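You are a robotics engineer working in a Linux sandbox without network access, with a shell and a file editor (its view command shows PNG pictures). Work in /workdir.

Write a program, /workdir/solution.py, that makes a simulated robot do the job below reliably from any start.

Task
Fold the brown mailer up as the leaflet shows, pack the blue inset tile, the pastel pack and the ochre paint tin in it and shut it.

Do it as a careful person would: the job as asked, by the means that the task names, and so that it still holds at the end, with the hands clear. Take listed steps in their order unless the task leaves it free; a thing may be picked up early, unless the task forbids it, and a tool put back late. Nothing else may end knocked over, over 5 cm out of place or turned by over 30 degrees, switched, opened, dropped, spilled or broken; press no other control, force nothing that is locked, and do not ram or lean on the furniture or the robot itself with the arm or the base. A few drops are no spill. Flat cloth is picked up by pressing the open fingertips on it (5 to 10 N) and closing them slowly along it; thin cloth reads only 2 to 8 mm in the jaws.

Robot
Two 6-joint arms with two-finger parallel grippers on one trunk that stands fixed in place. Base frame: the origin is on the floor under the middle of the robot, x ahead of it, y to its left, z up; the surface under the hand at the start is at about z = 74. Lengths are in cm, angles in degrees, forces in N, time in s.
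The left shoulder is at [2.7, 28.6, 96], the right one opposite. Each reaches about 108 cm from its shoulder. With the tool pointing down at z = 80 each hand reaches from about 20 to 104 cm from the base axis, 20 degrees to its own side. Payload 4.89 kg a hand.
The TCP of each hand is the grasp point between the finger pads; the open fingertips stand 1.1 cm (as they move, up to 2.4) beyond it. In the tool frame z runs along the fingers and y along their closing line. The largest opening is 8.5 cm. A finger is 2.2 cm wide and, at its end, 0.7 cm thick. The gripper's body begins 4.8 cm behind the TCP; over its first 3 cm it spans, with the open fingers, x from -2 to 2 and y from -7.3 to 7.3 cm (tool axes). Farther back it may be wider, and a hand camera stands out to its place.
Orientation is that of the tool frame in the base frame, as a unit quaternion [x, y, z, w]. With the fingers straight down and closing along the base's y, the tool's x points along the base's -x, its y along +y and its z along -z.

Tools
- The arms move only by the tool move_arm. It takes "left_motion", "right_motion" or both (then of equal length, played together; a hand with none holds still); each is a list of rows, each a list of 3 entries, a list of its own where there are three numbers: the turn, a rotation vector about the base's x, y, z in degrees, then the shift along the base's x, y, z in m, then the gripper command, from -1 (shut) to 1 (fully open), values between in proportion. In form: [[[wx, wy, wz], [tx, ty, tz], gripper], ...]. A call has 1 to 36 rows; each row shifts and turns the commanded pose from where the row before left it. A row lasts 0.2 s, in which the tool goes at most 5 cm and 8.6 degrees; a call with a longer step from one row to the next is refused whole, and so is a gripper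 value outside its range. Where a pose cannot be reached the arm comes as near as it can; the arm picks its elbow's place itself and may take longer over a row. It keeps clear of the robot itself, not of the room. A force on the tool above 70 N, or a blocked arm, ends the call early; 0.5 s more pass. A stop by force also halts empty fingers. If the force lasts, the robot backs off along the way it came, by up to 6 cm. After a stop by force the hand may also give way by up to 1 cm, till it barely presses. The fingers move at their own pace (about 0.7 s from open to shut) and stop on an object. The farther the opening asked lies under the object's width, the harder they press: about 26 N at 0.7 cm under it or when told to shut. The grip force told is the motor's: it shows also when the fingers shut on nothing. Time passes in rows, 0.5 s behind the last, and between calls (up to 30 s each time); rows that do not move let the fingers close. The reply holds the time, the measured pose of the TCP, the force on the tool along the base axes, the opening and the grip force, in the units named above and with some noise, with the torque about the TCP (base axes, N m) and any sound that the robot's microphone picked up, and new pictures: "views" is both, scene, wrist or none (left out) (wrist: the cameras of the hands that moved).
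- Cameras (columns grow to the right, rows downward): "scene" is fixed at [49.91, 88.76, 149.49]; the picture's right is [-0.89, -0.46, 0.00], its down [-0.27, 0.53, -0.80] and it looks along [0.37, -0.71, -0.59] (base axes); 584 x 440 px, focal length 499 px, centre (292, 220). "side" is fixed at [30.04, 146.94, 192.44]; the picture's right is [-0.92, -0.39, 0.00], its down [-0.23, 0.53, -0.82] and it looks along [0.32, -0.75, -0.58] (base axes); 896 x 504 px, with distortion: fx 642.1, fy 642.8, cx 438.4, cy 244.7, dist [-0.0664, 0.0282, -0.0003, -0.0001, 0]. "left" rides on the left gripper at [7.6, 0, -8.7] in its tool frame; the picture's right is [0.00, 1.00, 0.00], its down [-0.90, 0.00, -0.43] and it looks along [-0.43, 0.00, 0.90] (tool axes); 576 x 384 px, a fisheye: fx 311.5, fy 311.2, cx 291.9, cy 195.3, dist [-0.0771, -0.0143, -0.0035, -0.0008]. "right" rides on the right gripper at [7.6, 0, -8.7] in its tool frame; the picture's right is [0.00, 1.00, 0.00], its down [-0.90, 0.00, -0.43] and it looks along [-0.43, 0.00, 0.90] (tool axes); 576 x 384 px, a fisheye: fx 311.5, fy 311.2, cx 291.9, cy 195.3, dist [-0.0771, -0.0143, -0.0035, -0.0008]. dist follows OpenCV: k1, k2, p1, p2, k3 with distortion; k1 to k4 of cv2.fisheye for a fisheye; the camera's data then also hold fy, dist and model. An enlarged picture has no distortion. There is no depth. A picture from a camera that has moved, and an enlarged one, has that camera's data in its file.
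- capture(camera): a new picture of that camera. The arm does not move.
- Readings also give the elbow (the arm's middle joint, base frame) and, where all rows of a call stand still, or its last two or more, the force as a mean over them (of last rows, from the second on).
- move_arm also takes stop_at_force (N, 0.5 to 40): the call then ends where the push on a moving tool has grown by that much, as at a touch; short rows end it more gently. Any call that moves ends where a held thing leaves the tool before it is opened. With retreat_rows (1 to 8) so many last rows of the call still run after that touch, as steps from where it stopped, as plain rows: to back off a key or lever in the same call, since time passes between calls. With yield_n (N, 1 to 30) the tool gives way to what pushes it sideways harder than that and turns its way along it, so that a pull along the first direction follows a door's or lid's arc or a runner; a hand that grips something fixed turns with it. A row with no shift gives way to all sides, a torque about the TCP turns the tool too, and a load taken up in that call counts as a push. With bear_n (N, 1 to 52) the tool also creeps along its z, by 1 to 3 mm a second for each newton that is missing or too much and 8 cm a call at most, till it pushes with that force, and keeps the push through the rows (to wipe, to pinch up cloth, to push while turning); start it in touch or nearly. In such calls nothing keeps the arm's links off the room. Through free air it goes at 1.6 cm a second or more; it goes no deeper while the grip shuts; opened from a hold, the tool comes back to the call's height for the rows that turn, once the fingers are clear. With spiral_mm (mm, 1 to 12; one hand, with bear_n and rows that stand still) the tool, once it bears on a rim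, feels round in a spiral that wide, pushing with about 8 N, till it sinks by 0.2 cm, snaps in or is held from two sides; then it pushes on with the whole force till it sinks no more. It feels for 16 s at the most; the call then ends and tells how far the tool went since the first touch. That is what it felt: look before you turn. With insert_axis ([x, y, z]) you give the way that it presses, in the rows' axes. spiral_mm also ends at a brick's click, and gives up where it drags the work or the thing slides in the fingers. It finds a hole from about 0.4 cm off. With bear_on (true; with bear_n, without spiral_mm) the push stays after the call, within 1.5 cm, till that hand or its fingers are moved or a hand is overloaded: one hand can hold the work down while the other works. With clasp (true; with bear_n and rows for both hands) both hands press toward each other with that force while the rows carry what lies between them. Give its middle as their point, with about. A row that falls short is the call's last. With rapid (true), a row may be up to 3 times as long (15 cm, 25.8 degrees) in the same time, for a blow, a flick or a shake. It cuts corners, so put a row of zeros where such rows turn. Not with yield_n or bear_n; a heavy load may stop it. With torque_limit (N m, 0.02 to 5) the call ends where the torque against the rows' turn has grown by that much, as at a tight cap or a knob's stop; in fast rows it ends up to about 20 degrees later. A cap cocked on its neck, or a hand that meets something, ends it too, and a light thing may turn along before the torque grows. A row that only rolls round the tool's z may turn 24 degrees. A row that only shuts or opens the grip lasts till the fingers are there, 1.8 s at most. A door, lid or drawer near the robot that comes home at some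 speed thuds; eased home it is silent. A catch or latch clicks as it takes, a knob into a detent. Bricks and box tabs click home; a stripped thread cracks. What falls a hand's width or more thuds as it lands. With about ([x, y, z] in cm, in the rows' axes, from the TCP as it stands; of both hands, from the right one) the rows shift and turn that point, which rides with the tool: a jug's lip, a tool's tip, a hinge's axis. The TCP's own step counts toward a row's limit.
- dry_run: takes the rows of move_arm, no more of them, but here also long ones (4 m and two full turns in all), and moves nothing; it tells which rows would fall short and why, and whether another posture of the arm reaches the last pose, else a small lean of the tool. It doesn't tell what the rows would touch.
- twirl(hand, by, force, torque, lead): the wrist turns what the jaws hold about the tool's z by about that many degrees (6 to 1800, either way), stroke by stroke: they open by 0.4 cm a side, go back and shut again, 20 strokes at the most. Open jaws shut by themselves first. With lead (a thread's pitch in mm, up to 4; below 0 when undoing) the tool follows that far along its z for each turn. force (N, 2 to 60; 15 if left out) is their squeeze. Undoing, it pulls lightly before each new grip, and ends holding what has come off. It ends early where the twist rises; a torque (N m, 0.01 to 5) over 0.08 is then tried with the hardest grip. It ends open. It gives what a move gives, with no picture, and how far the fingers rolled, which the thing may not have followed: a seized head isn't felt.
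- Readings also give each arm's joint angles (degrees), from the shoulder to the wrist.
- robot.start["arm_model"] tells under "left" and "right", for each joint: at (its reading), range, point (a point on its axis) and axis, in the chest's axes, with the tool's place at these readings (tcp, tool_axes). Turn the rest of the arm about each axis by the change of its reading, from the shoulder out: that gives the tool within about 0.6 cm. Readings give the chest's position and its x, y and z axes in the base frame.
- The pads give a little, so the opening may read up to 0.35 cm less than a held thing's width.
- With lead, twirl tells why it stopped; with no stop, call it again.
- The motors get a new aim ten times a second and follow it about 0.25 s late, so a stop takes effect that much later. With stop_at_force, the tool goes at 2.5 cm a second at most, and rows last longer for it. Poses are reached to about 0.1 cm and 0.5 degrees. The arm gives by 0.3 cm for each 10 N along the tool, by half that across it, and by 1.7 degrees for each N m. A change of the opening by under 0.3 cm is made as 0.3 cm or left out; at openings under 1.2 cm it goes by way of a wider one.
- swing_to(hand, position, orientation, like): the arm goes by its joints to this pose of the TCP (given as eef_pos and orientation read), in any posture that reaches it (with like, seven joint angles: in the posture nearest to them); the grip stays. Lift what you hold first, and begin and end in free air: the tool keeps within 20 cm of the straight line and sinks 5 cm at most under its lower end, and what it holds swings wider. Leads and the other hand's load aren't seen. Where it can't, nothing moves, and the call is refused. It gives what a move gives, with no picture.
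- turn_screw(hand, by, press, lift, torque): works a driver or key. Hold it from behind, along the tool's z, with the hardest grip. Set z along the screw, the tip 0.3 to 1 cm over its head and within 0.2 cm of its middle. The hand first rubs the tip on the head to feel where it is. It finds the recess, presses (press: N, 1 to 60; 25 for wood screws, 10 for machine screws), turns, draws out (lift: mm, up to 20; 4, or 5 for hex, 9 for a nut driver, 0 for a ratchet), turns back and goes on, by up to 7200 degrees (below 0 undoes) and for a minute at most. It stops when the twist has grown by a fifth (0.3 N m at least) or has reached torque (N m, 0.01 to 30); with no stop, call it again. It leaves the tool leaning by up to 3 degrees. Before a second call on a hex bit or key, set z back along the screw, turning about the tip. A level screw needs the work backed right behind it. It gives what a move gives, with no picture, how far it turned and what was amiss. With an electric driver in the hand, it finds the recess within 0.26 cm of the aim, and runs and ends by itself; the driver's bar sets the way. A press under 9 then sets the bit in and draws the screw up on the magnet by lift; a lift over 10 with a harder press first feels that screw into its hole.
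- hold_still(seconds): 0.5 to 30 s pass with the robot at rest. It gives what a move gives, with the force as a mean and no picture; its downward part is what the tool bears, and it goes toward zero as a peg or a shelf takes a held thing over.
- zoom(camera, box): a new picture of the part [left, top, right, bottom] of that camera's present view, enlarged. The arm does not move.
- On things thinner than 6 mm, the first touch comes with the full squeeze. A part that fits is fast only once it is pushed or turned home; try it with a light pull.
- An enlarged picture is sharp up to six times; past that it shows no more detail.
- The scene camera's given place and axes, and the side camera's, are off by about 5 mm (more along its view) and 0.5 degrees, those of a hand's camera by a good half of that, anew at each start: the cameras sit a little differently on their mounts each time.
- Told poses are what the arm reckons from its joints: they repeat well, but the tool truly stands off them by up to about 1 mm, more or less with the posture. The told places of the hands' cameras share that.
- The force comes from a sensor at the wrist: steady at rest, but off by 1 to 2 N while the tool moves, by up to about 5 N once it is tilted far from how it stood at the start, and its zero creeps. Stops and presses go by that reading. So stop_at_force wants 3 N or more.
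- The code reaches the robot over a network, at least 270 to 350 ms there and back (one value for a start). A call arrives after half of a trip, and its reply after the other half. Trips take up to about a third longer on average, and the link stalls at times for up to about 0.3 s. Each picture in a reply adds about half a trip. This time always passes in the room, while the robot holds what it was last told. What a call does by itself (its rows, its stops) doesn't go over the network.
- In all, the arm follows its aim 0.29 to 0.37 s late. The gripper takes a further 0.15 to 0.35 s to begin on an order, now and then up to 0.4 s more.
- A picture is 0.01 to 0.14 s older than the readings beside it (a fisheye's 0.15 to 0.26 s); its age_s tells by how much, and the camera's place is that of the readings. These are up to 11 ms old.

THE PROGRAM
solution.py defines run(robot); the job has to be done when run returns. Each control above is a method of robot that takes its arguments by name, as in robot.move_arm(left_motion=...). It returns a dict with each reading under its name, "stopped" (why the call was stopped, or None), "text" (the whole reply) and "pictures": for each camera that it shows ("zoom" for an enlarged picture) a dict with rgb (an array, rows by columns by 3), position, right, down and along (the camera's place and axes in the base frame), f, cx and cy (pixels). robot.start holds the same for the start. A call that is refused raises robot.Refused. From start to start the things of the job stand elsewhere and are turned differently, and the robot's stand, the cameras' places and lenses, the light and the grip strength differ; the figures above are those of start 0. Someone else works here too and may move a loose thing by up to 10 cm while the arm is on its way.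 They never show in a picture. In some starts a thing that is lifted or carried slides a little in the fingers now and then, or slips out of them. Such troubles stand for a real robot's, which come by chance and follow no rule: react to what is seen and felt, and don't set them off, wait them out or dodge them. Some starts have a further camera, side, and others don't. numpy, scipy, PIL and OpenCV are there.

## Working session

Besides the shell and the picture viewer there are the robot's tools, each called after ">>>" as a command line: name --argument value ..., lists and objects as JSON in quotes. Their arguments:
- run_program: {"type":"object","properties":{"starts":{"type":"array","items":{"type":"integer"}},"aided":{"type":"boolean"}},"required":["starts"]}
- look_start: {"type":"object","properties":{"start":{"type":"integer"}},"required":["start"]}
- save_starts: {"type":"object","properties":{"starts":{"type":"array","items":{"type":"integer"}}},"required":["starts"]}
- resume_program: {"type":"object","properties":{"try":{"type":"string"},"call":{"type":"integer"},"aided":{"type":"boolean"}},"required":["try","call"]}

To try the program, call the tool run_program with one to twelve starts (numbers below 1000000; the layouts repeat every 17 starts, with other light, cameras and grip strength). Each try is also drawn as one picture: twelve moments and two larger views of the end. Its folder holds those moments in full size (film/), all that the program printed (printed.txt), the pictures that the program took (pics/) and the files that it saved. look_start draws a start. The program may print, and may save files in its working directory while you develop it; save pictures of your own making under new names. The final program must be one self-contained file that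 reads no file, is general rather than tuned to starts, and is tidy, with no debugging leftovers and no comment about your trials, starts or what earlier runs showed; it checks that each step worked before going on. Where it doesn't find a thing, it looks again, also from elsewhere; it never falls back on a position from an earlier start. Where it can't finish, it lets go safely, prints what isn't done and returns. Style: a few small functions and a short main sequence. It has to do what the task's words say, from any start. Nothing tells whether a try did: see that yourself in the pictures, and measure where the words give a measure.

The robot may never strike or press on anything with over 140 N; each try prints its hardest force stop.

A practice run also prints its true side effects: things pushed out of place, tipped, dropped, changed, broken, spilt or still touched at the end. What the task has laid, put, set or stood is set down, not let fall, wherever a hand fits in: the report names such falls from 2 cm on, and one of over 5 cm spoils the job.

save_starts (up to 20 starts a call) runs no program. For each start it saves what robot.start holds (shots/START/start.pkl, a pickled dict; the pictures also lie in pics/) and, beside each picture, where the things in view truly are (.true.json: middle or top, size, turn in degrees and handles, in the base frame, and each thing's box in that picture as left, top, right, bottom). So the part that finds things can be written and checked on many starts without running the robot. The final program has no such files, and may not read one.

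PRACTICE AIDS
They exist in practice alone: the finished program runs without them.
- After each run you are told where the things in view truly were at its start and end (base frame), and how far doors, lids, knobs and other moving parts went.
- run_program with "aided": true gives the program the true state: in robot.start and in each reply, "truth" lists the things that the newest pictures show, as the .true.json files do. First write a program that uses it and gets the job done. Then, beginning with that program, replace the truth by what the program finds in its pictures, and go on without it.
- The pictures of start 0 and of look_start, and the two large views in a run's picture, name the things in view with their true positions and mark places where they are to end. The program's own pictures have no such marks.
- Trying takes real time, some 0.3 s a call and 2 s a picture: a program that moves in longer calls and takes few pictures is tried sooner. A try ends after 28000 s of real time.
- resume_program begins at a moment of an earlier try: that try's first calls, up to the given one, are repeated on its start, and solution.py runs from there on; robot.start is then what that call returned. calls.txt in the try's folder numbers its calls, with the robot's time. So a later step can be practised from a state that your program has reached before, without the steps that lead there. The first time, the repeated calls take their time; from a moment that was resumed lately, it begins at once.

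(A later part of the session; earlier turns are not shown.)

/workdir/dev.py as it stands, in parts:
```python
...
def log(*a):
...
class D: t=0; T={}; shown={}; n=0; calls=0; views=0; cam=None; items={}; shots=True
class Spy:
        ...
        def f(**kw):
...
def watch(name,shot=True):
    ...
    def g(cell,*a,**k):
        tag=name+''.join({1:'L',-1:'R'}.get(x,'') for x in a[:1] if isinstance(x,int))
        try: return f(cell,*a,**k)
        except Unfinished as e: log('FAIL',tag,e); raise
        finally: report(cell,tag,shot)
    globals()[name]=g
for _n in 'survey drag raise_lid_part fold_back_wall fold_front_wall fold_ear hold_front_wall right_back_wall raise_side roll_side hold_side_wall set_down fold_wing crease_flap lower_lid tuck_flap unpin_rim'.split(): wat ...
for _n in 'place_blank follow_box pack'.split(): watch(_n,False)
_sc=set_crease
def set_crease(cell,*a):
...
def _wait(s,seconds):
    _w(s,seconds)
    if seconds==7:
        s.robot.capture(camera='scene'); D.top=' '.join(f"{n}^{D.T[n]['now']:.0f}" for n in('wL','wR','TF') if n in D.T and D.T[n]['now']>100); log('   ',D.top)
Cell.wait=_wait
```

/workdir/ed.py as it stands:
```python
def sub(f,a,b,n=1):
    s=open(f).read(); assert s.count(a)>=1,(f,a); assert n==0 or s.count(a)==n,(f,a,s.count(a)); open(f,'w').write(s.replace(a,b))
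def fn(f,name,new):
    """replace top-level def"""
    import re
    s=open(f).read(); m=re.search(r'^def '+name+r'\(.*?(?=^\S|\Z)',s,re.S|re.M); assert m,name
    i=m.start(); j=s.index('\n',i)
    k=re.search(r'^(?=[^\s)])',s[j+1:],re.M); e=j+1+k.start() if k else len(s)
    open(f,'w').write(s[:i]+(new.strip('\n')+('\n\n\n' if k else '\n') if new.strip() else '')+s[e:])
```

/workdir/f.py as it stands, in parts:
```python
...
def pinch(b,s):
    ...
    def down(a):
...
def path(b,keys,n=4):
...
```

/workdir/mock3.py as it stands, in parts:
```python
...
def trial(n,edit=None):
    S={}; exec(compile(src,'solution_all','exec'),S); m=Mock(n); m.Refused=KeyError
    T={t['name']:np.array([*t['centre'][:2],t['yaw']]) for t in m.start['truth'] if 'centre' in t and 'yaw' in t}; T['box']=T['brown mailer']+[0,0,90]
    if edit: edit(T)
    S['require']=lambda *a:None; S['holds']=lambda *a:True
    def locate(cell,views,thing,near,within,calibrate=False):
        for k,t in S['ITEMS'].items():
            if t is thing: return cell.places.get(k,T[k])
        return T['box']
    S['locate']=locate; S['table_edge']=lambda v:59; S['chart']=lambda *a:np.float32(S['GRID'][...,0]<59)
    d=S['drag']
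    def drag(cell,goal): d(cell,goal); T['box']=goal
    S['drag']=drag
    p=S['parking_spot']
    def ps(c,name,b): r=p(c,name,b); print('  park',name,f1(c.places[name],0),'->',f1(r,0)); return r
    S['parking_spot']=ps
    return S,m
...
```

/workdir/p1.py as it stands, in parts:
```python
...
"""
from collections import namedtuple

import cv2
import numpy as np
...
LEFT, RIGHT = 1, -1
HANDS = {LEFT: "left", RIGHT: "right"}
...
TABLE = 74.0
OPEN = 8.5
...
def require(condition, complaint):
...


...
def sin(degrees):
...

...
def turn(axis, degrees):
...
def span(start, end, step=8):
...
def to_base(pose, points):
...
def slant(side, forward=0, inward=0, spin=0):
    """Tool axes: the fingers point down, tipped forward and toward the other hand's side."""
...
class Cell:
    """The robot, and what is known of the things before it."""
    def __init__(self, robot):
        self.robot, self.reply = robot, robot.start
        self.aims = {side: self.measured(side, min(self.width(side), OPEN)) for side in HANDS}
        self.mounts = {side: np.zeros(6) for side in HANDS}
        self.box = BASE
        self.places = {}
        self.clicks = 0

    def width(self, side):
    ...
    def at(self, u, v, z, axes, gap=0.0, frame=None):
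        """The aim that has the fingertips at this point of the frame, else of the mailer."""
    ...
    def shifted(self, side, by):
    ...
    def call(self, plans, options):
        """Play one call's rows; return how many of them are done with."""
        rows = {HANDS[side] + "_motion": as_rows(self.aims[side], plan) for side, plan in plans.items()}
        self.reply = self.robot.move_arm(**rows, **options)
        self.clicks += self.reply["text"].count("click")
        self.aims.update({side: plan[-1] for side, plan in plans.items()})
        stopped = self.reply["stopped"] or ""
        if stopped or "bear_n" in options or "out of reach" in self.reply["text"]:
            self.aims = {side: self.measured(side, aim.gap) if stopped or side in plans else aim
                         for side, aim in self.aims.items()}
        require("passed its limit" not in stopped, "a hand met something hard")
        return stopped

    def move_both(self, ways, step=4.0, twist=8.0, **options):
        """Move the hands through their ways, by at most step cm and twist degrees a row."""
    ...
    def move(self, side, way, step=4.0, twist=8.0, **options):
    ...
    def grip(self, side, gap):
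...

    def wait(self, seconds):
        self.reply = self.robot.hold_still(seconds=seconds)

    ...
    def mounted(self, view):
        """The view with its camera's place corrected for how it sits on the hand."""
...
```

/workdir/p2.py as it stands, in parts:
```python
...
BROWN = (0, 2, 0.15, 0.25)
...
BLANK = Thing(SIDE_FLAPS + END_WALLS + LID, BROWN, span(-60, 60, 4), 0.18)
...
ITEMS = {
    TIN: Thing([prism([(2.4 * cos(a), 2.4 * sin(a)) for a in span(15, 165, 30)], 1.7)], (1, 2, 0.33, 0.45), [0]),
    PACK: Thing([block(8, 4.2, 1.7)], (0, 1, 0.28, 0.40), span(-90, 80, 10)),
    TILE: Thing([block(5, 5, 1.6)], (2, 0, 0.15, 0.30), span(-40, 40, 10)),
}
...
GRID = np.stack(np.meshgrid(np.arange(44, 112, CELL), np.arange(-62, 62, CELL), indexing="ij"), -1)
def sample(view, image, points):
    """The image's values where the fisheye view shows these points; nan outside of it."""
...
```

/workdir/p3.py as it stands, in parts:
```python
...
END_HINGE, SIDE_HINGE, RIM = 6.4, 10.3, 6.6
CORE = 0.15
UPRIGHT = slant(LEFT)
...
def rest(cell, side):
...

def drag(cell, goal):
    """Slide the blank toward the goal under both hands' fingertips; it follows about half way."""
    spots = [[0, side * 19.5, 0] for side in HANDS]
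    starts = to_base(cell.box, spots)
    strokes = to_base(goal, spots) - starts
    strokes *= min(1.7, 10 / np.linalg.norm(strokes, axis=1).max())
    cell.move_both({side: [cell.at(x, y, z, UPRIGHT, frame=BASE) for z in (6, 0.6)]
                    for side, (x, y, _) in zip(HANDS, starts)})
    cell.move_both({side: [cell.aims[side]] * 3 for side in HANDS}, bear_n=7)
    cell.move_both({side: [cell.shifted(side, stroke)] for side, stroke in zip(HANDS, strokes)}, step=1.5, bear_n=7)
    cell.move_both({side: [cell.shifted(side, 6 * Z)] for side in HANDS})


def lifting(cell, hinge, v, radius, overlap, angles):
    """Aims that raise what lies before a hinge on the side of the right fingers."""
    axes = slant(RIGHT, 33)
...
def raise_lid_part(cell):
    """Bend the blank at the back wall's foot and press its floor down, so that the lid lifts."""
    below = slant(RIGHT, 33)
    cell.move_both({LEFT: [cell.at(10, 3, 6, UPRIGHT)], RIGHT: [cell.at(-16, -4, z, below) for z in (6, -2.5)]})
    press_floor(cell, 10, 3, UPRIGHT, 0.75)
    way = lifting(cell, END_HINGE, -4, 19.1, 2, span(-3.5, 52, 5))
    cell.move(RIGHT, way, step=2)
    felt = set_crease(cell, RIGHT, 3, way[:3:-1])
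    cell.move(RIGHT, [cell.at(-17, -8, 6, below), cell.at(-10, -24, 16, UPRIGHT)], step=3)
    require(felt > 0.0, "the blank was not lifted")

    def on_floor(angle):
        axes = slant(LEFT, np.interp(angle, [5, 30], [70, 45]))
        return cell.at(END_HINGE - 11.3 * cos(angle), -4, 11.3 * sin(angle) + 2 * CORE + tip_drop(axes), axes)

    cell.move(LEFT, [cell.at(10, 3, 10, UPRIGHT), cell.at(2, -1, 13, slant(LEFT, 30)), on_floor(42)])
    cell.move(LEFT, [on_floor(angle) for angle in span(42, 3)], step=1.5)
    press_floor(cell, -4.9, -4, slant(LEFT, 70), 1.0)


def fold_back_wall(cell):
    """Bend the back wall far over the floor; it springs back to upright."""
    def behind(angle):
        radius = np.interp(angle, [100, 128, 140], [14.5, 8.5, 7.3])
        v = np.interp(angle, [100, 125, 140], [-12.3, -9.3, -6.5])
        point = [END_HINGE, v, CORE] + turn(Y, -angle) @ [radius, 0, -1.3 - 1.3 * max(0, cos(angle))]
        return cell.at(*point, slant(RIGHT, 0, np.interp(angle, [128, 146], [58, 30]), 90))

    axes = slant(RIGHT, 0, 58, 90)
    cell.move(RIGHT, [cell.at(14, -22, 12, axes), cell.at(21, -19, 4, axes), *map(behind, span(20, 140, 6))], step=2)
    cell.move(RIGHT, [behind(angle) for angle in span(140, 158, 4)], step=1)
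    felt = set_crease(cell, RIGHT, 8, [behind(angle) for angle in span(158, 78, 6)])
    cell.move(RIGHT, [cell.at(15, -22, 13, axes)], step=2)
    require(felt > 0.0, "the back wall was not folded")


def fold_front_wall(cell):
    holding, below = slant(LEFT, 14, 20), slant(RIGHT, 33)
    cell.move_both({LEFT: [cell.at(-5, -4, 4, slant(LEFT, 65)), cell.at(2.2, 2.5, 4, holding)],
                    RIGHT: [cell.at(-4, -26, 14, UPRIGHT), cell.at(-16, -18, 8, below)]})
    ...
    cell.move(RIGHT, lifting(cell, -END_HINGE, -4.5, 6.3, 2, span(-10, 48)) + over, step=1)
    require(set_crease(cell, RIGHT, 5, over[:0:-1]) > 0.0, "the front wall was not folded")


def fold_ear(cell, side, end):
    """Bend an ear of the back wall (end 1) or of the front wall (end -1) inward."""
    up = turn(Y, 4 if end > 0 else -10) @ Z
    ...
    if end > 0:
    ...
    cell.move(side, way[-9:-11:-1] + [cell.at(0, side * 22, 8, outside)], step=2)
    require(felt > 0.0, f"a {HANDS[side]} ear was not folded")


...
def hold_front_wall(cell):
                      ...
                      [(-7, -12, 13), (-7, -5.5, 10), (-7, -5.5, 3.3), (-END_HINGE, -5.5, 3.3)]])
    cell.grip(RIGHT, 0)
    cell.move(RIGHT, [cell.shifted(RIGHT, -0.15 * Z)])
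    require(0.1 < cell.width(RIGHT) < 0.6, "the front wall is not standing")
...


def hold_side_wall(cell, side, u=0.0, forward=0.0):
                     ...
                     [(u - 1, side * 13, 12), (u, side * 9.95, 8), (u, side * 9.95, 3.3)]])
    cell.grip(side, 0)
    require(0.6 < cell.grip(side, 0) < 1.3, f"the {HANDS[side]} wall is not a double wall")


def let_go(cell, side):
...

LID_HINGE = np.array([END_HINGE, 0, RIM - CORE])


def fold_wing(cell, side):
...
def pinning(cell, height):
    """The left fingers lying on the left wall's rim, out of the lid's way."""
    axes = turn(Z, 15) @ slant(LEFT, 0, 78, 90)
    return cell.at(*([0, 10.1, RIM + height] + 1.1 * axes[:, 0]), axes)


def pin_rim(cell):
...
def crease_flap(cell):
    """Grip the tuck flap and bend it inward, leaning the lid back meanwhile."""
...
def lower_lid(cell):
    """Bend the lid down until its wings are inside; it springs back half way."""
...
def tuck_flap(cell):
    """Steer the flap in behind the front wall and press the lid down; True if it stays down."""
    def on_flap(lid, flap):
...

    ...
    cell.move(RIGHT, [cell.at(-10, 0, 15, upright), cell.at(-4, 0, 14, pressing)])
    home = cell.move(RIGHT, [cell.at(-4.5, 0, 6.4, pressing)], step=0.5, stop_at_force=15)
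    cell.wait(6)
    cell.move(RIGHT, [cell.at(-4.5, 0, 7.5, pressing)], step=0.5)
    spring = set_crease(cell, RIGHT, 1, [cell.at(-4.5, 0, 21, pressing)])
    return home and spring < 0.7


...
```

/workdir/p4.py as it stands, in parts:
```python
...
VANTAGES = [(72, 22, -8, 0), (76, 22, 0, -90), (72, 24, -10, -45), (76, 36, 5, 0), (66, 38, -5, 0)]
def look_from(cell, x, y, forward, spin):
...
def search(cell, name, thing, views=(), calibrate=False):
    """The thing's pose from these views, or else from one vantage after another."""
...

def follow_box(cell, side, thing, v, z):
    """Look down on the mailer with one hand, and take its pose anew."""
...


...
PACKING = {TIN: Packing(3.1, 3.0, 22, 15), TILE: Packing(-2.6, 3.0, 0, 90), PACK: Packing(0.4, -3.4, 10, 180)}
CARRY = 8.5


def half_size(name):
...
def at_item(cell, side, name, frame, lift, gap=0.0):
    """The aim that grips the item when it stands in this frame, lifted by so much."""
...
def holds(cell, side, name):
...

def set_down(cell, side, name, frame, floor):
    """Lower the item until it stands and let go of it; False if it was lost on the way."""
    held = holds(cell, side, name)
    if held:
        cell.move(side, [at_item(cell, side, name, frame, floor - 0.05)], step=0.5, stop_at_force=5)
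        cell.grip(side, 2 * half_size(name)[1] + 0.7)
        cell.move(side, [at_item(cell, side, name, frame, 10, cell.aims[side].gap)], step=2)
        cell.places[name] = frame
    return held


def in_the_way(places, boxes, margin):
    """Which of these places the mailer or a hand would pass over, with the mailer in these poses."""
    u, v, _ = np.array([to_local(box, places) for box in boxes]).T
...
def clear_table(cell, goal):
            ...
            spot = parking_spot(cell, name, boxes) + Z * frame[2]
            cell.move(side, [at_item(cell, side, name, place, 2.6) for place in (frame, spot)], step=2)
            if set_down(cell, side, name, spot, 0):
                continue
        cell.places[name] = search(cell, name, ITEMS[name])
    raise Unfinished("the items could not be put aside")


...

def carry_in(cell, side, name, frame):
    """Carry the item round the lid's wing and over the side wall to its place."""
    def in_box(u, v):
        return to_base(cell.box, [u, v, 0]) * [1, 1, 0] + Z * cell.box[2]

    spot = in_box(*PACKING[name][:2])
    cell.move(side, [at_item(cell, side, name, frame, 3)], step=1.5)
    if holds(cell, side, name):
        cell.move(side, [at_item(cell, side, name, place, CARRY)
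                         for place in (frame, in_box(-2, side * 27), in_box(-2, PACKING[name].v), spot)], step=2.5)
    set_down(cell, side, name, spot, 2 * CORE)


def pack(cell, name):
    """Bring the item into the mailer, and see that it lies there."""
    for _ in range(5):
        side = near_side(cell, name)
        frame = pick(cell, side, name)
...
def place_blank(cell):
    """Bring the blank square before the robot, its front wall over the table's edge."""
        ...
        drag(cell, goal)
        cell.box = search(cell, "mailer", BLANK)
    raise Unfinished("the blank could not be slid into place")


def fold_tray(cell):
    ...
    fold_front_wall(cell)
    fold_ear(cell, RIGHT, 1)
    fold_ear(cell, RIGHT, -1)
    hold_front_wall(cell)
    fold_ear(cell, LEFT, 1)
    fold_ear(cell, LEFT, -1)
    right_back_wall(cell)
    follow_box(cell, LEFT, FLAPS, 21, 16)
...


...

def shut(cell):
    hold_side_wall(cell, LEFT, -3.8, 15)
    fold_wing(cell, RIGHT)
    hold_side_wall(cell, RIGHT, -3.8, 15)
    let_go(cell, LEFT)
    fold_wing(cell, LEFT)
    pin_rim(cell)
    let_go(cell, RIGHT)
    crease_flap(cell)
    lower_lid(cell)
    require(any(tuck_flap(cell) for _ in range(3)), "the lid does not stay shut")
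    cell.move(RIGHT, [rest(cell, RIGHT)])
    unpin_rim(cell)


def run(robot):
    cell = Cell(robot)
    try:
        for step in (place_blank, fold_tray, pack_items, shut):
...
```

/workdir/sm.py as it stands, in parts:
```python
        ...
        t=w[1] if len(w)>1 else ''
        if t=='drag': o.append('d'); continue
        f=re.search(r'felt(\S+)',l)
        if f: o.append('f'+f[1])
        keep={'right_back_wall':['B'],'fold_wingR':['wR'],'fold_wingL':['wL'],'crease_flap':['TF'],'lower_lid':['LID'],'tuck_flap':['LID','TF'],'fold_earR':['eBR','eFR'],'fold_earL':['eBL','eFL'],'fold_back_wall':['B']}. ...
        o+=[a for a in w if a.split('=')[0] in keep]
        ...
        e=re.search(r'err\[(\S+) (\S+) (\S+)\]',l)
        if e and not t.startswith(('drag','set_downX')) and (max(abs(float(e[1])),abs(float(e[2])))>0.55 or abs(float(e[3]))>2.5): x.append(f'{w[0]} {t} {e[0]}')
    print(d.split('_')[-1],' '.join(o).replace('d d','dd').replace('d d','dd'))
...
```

View /workdir/v/a.png

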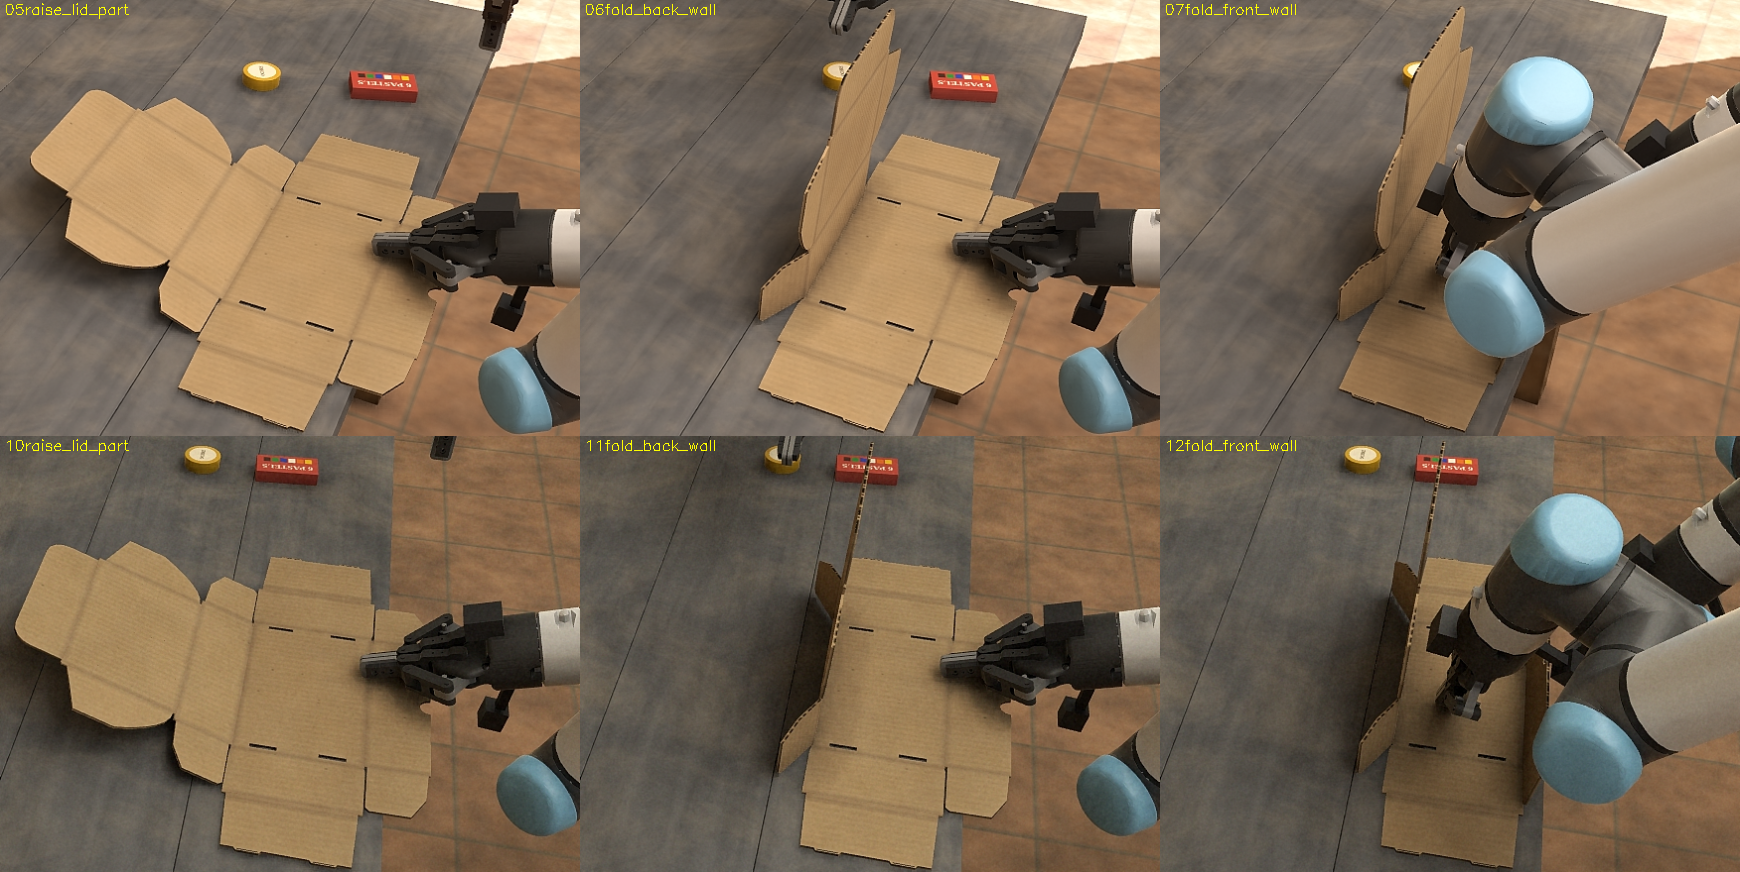

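```bash
cd /workdir && cat > /tmp/e.py <<'EOF'
import sys; sys.path.insert(0,'/workdir')
from ed import *
sub('p1.py','from collections import namedtuple\n','from collections import namedtuple\nfrom contextlib import suppress\n')
sub('p1.py','''        self.places = {}
''','''        self.places = {}
        self.bare = None
''')
sub('p1.py','''"""Play one call's rows; return how many of them are done with."""''','''"""Play one call's rows; return why it was stopped, if it was."""''')
sub('p1.py','''    def wait(self, seconds):''','''    def pinch(self, side):
        """Shut the fingers; return the thickness of what is between them."""
        self.grip(side, 0)
        return self.grip(side, 0)

    def wait(self, seconds):''')
fn('p2.py','chart','''
def shows(view, colour, points):
    """From 0 to 1, how well the view shows the colour at these points."""
    more, less, least, certain = colour
    a, b = view.rgb[..., more], view.rgb[..., less]
    return sample(view, np.clip(((a - b) / (a + b + 20) - least) / (certain - least), 0, 1), points)


def chart(views, colour, height):
    """Where the level at this height over the table shows the colour."""
    points = np.dstack([GRID, np.full(GRID.shape[:2], TABLE + height)])
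    return np.nan_to_num(np.fmax.reduce([shows(view, colour, points) for view in views]))
''')
sub('p3.py','require(felt > 0.0, "the blank was not lifted")','require(felt > 0.4, "the blank was not lifted")')
sub('p3.py','require(felt > 0.0, "the back wall was not folded")','require(felt > 2, "the back wall was not folded")')
sub('p3.py','over[:0:-1]) > 0.0,','over[:0:-1]) > 2,')
sub('p3.py','''of the front wall (end -1) inward."""''','''of the front wall (end -1) inward; True if it was felt."""''')
sub('p3.py','''    require(felt > 0.0, f"a {HANDS[side]} ear was not folded")
''','''    return felt > 0.3


def fold_ears(cell, side):
    for end in (1, -1):
        require(any(fold_ear(cell, side, end) for _ in range(2)), f"a {HANDS[side]} ear was not folded")
''')
sub('p3.py','''    cell.grip(side, 0)
    require(0.6 < cell.grip(side, 0) < 1.3,''','''    require(0.6 < cell.pinch(side) < 1.3,''')
sub('p3.py','''    cell.grip(side, 0)
    require(cell.grip(side, 0) < 1.3,''','''    require(cell.pinch(side) < 1.3,''')
sub('p3.py','''    cell.grip(RIGHT, 0)
    require(0.1 < cell.grip(RIGHT, 0) < 0.6,''','''    require(0.1 < cell.pinch(RIGHT) < 0.6,''')
sub('p3.py','''LID_HINGE = np.array([END_HINGE, 0, RIM - CORE])
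''','''LID_HINGE = np.array([END_HINGE, 0, RIM - CORE])
WING_HINGE = 9.1
''')
fn('p3.py','fold_wing','''
def bend_wing(cell, side):
    """Grip the lid's wing and turn it inward; it springs back half way."""
    def at_wing(angle, gap=0.0, radius=2.0):
        swing = turn(Z, side * angle)
        point = [END_HINGE, side * WING_HINGE, 13.3] + side * radius * swing[:, 1]
        return cell.at(*point, swing @ slant(side, 0, 65, 90), gap)

    cell.move(side, [at_wing(0, 5, 10), at_wing(0, 5, 2.3)])
    require(0.1 < cell.pinch(side) < 0.6, f"the {HANDS[side]} wing is not in the grip")
    cell.move(side, [at_wing(angle) for angle in span(0, 100, 5)], step=2)
    cell.wait(4)
    cell.move(side, [at_wing(angle) for angle in span(100, 56, 5)], step=2)
    cell.move(side, [at_wing(56, 3)])
    cell.move(side, [at_wing(56, 3, 9), at_wing(20, 3, 11)], step=2)


def squeeze_wing(cell, side):
    """Squeeze the bent wing toward the lid between the fingers; True if it went all the way."""
    def at_wing(angle):
        swing = turn(Z, -side * np.interp(angle, [55, 90, 130], [35, 25, 0]))
        axes, across = swing @ slant(side, 0, 70, 90), swing[:, 0]
        along = turn(Z, side * angle) @ (side * Y)
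        push = side * np.cross(Z, along)
        gap = (4 * sin(angle) + np.interp(angle, [55, 90, 130], [1.3, 0.9, 0.35])) / across[0]
        depth = CORE + 1.1 * abs(axes[:, 0] @ push) + 0.9 * max(0, -across @ push)
        return cell.at(*([END_HINGE, side * WING_HINGE, 12] + 4 * along - depth * push + across * gap / 2), axes, gap)

    outside = cell.at(6, side * 19, 12, slant(side, 0, 70, 90), 4)
    cell.move(side, [outside, at_wing(35)])
    cell.move(side, [at_wing(angle) for angle in span(35, 90, 5)], step=1)
    cell.move(side, [at_wing(angle) for angle in span(90, 157, 4)], step=1)
    cell.wait(7)
    squeezed = cell.width(side) < cell.aims[side].gap + 0.6
    cell.move(side, [at_wing(angle) for angle in span(157, 75, 6)] + [outside], step=2)
    return squeezed


def fold_wing(cell, side):
    bend_wing(cell, side)
    require(any(squeeze_wing(cell, side) for _ in range(3)), f"the {HANDS[side]} wing was not folded")
    cell.move(side, [rest(cell, side)])
''')
sub('p3.py','[0, 10.1, RIM + height]','[0, SIDE_HINGE, RIM + height]')
sub('p3.py','''and press the lid down; True if it stays down."""''','''and press the lid down."""''')
sub('p3.py','''    home = cell.move(RIGHT, [cell.at(-4.5, 0, 6.4, pressing)], step=0.5, stop_at_force=15)
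    cell.wait(6)
    cell.move(RIGHT, [cell.at(-4.5, 0, 7.5, pressing)], step=0.5)
    spring = set_crease(cell, RIGHT, 1, [cell.at(-4.5, 0, 21, pressing)])
    return home and spring < 0.7
''','''    cell.move(RIGHT, [cell.at(-4.5, 0, 6.4, pressing)], step=0.5, stop_at_force=15)
    cell.wait(6)
    cell.move(RIGHT, [cell.at(-4.5, 0, 9, pressing)], step=0.5)
    cell.move(RIGHT, [cell.at(-4.5, 0, 21, pressing), rest(cell, RIGHT)])
''')
fn('p3.py','unpin_rim','''
def is_shut(cell):
    """Take the left hand off the rim, and look across the lid for card that stands above it."""
    cell.move(LEFT, [pinning(cell, 3), cell.at(-2, 17, 10, slant(LEFT, 0, 70, 90))])
    cell.wait(3)
    view = cell.mounted(cell.view(LEFT))
    on_lid, over_lid = (to_base(cell.box, [[[u, v, z] for u in span(-5, -1, 0.3)]])
                        for v, z in ((-6, RIM), (-SIDE_HINGE, RIM + 0.8)))
    return shows(view, BROWN, on_lid).mean() > 0.5 > shows(view, BROWN, over_lid).mean()
''')
fn('p4.py','shut','''
def shut(cell):
    hold_side_wall(cell, RIGHT, -3.8, 15)
    fold_wing(cell, LEFT)
    hold_side_wall(cell, LEFT, -3.8, 15)
    let_go(cell, RIGHT)
    fold_wing(cell, RIGHT)
    let_go(cell, LEFT)
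    pin_rim(cell)
    crease_flap(cell)
    lower_lid(cell)
    tuck_flap(cell)
    if not is_shut(cell):
        pin_rim(cell)
        tuck_flap(cell)
        require(is_shut(cell), "the lid does not stay down")
    cell.move(LEFT, [rest(cell, LEFT)])
''')
sub('p4.py','''    fold_ear(cell, RIGHT, 1)
    fold_ear(cell, RIGHT, -1)
''','''    fold_ears(cell, RIGHT)
''')
sub('p4.py','''    fold_ear(cell, LEFT, 1)
    fold_ear(cell, LEFT, -1)
''','''    fold_ears(cell, LEFT)
''')
fn('p4.py','run','''
def withdraw(cell, side):
    """Set down what the hand still carries, let go, and take the hand up and away."""
    if cell.aims[side].gap == 0 and cell.width(side) > 3:
        cell.move(side, [cell.shifted(side, (TABLE + 2 - cell.aims[side].tcp[2]) * Z)], step=0.5, stop_at_force=5)
    if cell.width(side) > 0.1:
        cell.grip(side, min(cell.width(side) + 1.5, OPEN))
    back = -6 * cell.aims[side].axes[:, 2]
    cell.move(side, [cell.shifted(side, back + height * Z) for height in (4, 12)], step=2)


def run(robot):
    cell = Cell(robot)
    to_do = ["fold the mailer up", "pack the items", "shut the mailer"]
    try:
        place_blank(cell)
        for step in (fold_tray, pack_items, shut):
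            step(cell)
            to_do.pop(0)
    except (Unfinished, robot.Refused) as trouble:
        for side in (RIGHT, LEFT):
            with suppress(Unfinished, robot.Refused):
                withdraw(cell, side)
        print(f"Stopped, because {trouble}. Not done: {', '.join(to_do)}.")
''')
sub('p4.py','''        cell.grip(side, 0)
        cell.grip(side, 0)
        if holds''','''        cell.pinch(side)
        if holds''')
fn('p4.py','set_down','''
def set_down(cell, side, name, frame, floor):
    """Lower the item until it stands and let go of it; False if it was lost, or found no room."""
    standing = at_item(cell, side, name, frame, floor - 0.05)
    if holds(cell, side, name):
        cell.move(side, [standing], step=0.5, stop_at_force=5)
    if not holds(cell, side, name) or cell.aims[side].tcp[2] > standing.tcp[2] + 2.5:
        return False
    cell.grip(side, 2 * half_size(name)[1] + 0.7)
    cell.move(side, [at_item(cell, side, name, frame, 10, cell.aims[side].gap)], step=2)
    cell.places[name] = frame
    return True
''')
fn('p4.py','carry_in','''
def carry_in(cell, side, name, frame):
    """Carry the item low round the lid's wing, then over the side wall to its place, or else back."""
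    def in_box(u, v):
        return to_base(cell.box, [u, v, 0]) * [1, 1, 0] + Z * cell.box[2]

    u, v = PACKING[name][:2]
    way = [at_item(cell, side, name, place, lift) for place, lift in
           [(frame, LOW), (in_box(-2, side * 28), LOW), (in_box(-2, side * 21), LOW), (in_box(-2, side * 18), HIGH),
            (in_box(-2, v), HIGH), (in_box(u, v), HIGH)]]
    cell.move(side, way[:1], step=1.5)
    if holds(cell, side, name):
        cell.move(side, way, step=2.5)
    if not set_down(cell, side, name, in_box(u, v), 2 * CORE) and holds(cell, side, name):
        cell.move(side, way[::-1], step=2.5)
        require(set_down(cell, side, name, frame, 0) or not holds(cell, side, name), f"the {name} finds no room")
''')
sub('p4.py','CARRY = 8.5\n','LOW, HIGH = 2.6, 8.5\n')
sub('p4.py','place, 2.6) for','place, LOW) for')
sub('p4.py','''            if set_down(cell, side, name, spot, 0):
                continue
''','''            if set_down(cell, side, name, spot, 0):
                continue
            require(not holds(cell, side, name), f"the {name} finds no room")
''')
sub('dev.py',"set_down fold_wing crease_flap lower_lid tuck_flap unpin_rim","set_down bend_wing squeeze_wing crease_flap lower_lid tuck_flap")
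sub('dev.py',"'place_blank follow_box pack'","'place_blank follow_box pack pin_rim is_shut'")
sub('dev.py',"        try: return f(cell,*a,**k)\n","        try:\n            r=f(cell,*a,**k)\n            if isinstance(r,(bool,np.bool_)) and not r: log('FAIL',tag,'returned False')\n            return r\n")
sub('dev.py',"log('   ',D.top)","log('   ',D.top,*[f'w^{s.width(h)-s.aims[h].gap:.2f}' for h in HANDS if 1<s.aims[h].gap<3])")
sub('sm.py',"'fold_wingR':['wR'],'fold_wingL':['wL'],","'bend_wingR':['wR'],'bend_wingL':['wL'],'squeeze_wingR':['wR'],'squeeze_wingL':['wL'],'is_shut':['LID'],")
sub('sm.py',"        if t=='drag'","        if t=='pin_rim': o+=re.findall(r'err\\[[^\\]]*\\]',l)\n        if t=='drag'")
EOF
python3 /tmp/e.py && sed -i "s/S\['table_edge'\]=/S['shows']=lambda *a:np.ones(1); S['is_shut']=(lambda f:lambda c:f(c) or True)(S['is_shut']); S['table_edge']=/" mock3.py && python3 mock3.py 1 4 9 2>&1 | grep -v "'left table': (0.8\|'arms': (2.[12]"
```

```text
start 1
  park ochre paint tin [91.0, -25.0, -102.0] -> [84.0, -32.0, 0.0]
  park pastel pack [71.0, -31.0, -12.0] -> [71.0, -41.0, 0.0]
call 191 line ['fold_wing:593', 'bend_wing:564'] {'left reach': (-8.9, (20, [31.0, 49.0, 100.0, 207.0, 127.0, 175.0]))}
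call 192 line ['fold_wing:593', 'bend_wing:566'] {'left reach': (-8.9, (0, [31.0, 49.0, 100.0, 207.0, 127.0, 175.0]))}
call 195 line ['<genexpr>:594', 'squeeze_wing:583'] {'left jump': (-22.6, 2)}
call 208 line ['fold_wing:593', 'bend_wing:564'] {'right reach': (-7.3, (20, [24.0, 46.0, 109.0, 216.0, 121.0, 175.0]))}
call 209 line ['fold_wing:593', 'bend_wing:566'] {'right reach': (-7.3, (0, [24.0, 46.0, 109.0, 216.0, 121.0, 175.0]))}
call 211 line ['fold_wing:593', 'bend_wing:568'] {'right jump': (-23.8, 8)}
call 212 line ['<genexpr>:594', 'squeeze_wing:583'] {'right jump': (-20.4, 1)}
call 239 line ['shut:909', 'is_shut:664'] {'left jump': (-32.1, 2)}
calls 240
start 4
  park pastel pack [75.0, -30.0, 2.0] -> [68.0, -43.0, 0.0]
call 182 line ['fold_wing:593', 'bend_wing:564'] {'left reach': (-8.9, (20, [31.0, 49.0, 100.0, 207.0, 127.0, 175.0]))}
call 183 line ['fold_wing:593', 'bend_wing:566'] {'left reach': (-8.9, (0, [31.0, 49.0, 100.0, 207.0, 127.0, 175.0]))}
call 186 line ['<genexpr>:594', 'squeeze_wing:583'] {'left jump': (-22.6, 2)}
call 199 line ['fold_wing:593', 'bend_wing:564'] {'right reach': (-7.3, (20, [24.0, 46.0, 109.0, 216.0, 121.0, 175.0]))}
call 200 line ['fold_wing:593', 'bend_wing:566'] {'right reach': (-7.3, (0, [24.0, 46.0, 109.0, 216.0, 121.0, 175.0]))}
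call 202 line ['fold_wing:593', 'bend_wing:568'] {'right jump': (-23.8, 8)}
call 203 line ['<genexpr>:594', 'squeeze_wing:583'] {'right jump': (-20.4, 1)}
call 230 line ['shut:909', 'is_shut:664'] {'left jump': (-32.1, 2)}
calls 231
start 9
  park ochre paint tin [79.0, -32.0, -100.0] -> [82.0, -33.0, 0.0]
  park pastel pack [70.0, -35.0, -17.0] -> [70.0, -41.0, 0.0]
  park blue inset tile [65.0, 32.0, -99.0] -> [68.0, 37.0, 0.0]
call 200 line ['fold_wing:593', 'bend_wing:564'] {'left reach': (-8.9, (20, [31.0, 49.0, 100.0, 207.0, 127.0, 175.0]))}
call 201 line ['fold_wing:593', 'bend_wing:566'] {'left reach': (-8.9, (0, [31.0, 49.0, 100.0, 207.0, 127.0, 175.0]))}
call 204 line ['<genexpr>:594', 'squeeze_wing:583'] {'left jump': (-22.6, 2)}
call 217 line ['fold_wing:593', 'bend_wing:564'] {'right reach': (-7.3, (20, [24.0, 46.0, 109.0, 216.0, 121.0, 175.0]))}
call 218 line ['fold_wing:593', 'bend_wing:566'] {'right reach': (-7.3, (0, [24.0, 46.0, 109.0, 216.0, 121.0, 175.0]))}
call 220 line ['fold_wing:593', 'bend_wing:568'] {'right jump': (-23.8, 8)}
call 221 line ['<genexpr>:594', 'squeeze_wing:583'] {'right jump': (-20.4, 1)}
call 248 line ['shut:909', 'is_shut:664'] {'left jump': (-32.1, 2)}
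calls 249
```

```bash
cd /workdir && cat > /tmp/e.py <<'EOF'
import sys; sys.path.insert(0,'/workdir')
from ed import *
sub('p3.py','swing @ slant(side, 0, 65, 90), gap','swing @ slant(side, 0, 65, -90), gap')
sub('p3.py','axes, across = swing @ slant(side, 0, 70, 90)','axes, across = swing @ slant(side, 0, 70, -90)')
sub('p3.py','cell.at(6, side * 19, 12, slant(side, 0, 70, 90), 4)','cell.at(6, side * 19, 12, slant(side, 0, 65, -90), 4)')
sub('p3.py','cell.at(-2, 17, 10, slant(LEFT, 0, 70, 90))','cell.at(-2, 17, 10, turn(Z, 10) @ slant(LEFT, 0, 70, 90))')
EOF
python3 /tmp/e.py && python3 mock3.py 1 2>&1 | grep -v "'left table': (0.8\|'arms': (2.[12]"
```

```text
start 1
  park ochre paint tin [91.0, -25.0, -102.0] -> [84.0, -32.0, 0.0]
  park pastel pack [71.0, -31.0, -12.0] -> [71.0, -41.0, 0.0]
call 211 line ['fold_wing:593', 'bend_wing:568'] {'right jump': (-23.8, 8)}
call 239 line ['shut:909', 'is_shut:664'] {'left jump': (-25.6, 1)}
calls 240
```

```bash
cd /workdir && cat > /tmp/e.py <<'EOF'
import sys; sys.path.insert(0,'/workdir')
from ed import *
fn('p3.py','drag','''
def drag(cell, goal):
    """Slide the blank toward the goal under both hands' fingertips; it follows about half way."""
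    def over_flaps(z):
        return {side: [cell.at(0, side * 19.5, z, turn(Z, -cell.box[2]) @ UPRIGHT)] for side in HANDS}

    spots = [[0, side * 19.5, 0] for side in HANDS]
    strokes = to_base(goal, spots) - to_base(cell.box, spots)
    strokes *= min(1.7, 10 / np.linalg.norm(strokes, axis=1).max())
    cell.move_both(over_flaps(4))
    if cell.move_both(over_flaps(0.7), step=0.5, stop_at_force=10):
        cell.move_both({side: [cell.aims[side]] * 3 for side in HANDS}, bear_n=7)
        cell.move_both({side: [cell.shifted(side, by)] for side, by in zip(HANDS, strokes)}, step=1.5, bear_n=7)
    cell.move_both({side: [cell.shifted(side, 6 * Z)] for side in HANDS})
''')
sub('p4.py','''def follow_box(''','''def look_again(cell):
    """Take the blank's pose anew, and that of the items which show beside it."""
    views = look_from(cell, *VANTAGES[0])
    cell.box = search(cell, "mailer", BLANK, views)
    for name, thing in ITEMS.items():
        seen = locate(cell, views, thing, cell.places[name], 14)
        if seen is not None:
            cell.places[name] = seen


def follow_box(''')
sub('p4.py','''        cell.box = search(cell, "mailer", BLANK)
''','''        look_again(cell)
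''')
sub('dev.py',"'place_blank follow_box","'look_again place_blank follow_box")
sub('sm.py',"if e and not t.startswith(('drag','set_downX'))","if e and not t.startswith(('drag','set_downX'))")
EOF
python3 /tmp/e.py && python3 mock3.py 4 2>&1 | grep -v "'left table': (0.8\|'arms': (2.[12]"; ./mk.sh dev.py
```

```text
start 4
  park pastel pack [75.0, -30.0, 2.0] -> [68.0, -43.0, 0.0]
call 203 line ['fold_wing:595', 'bend_wing:570'] {'right jump': (-23.8, 8)}
call 231 line ['shut:921', 'is_shut:666'] {'left jump': (-25.6, 1)}
calls 232
```

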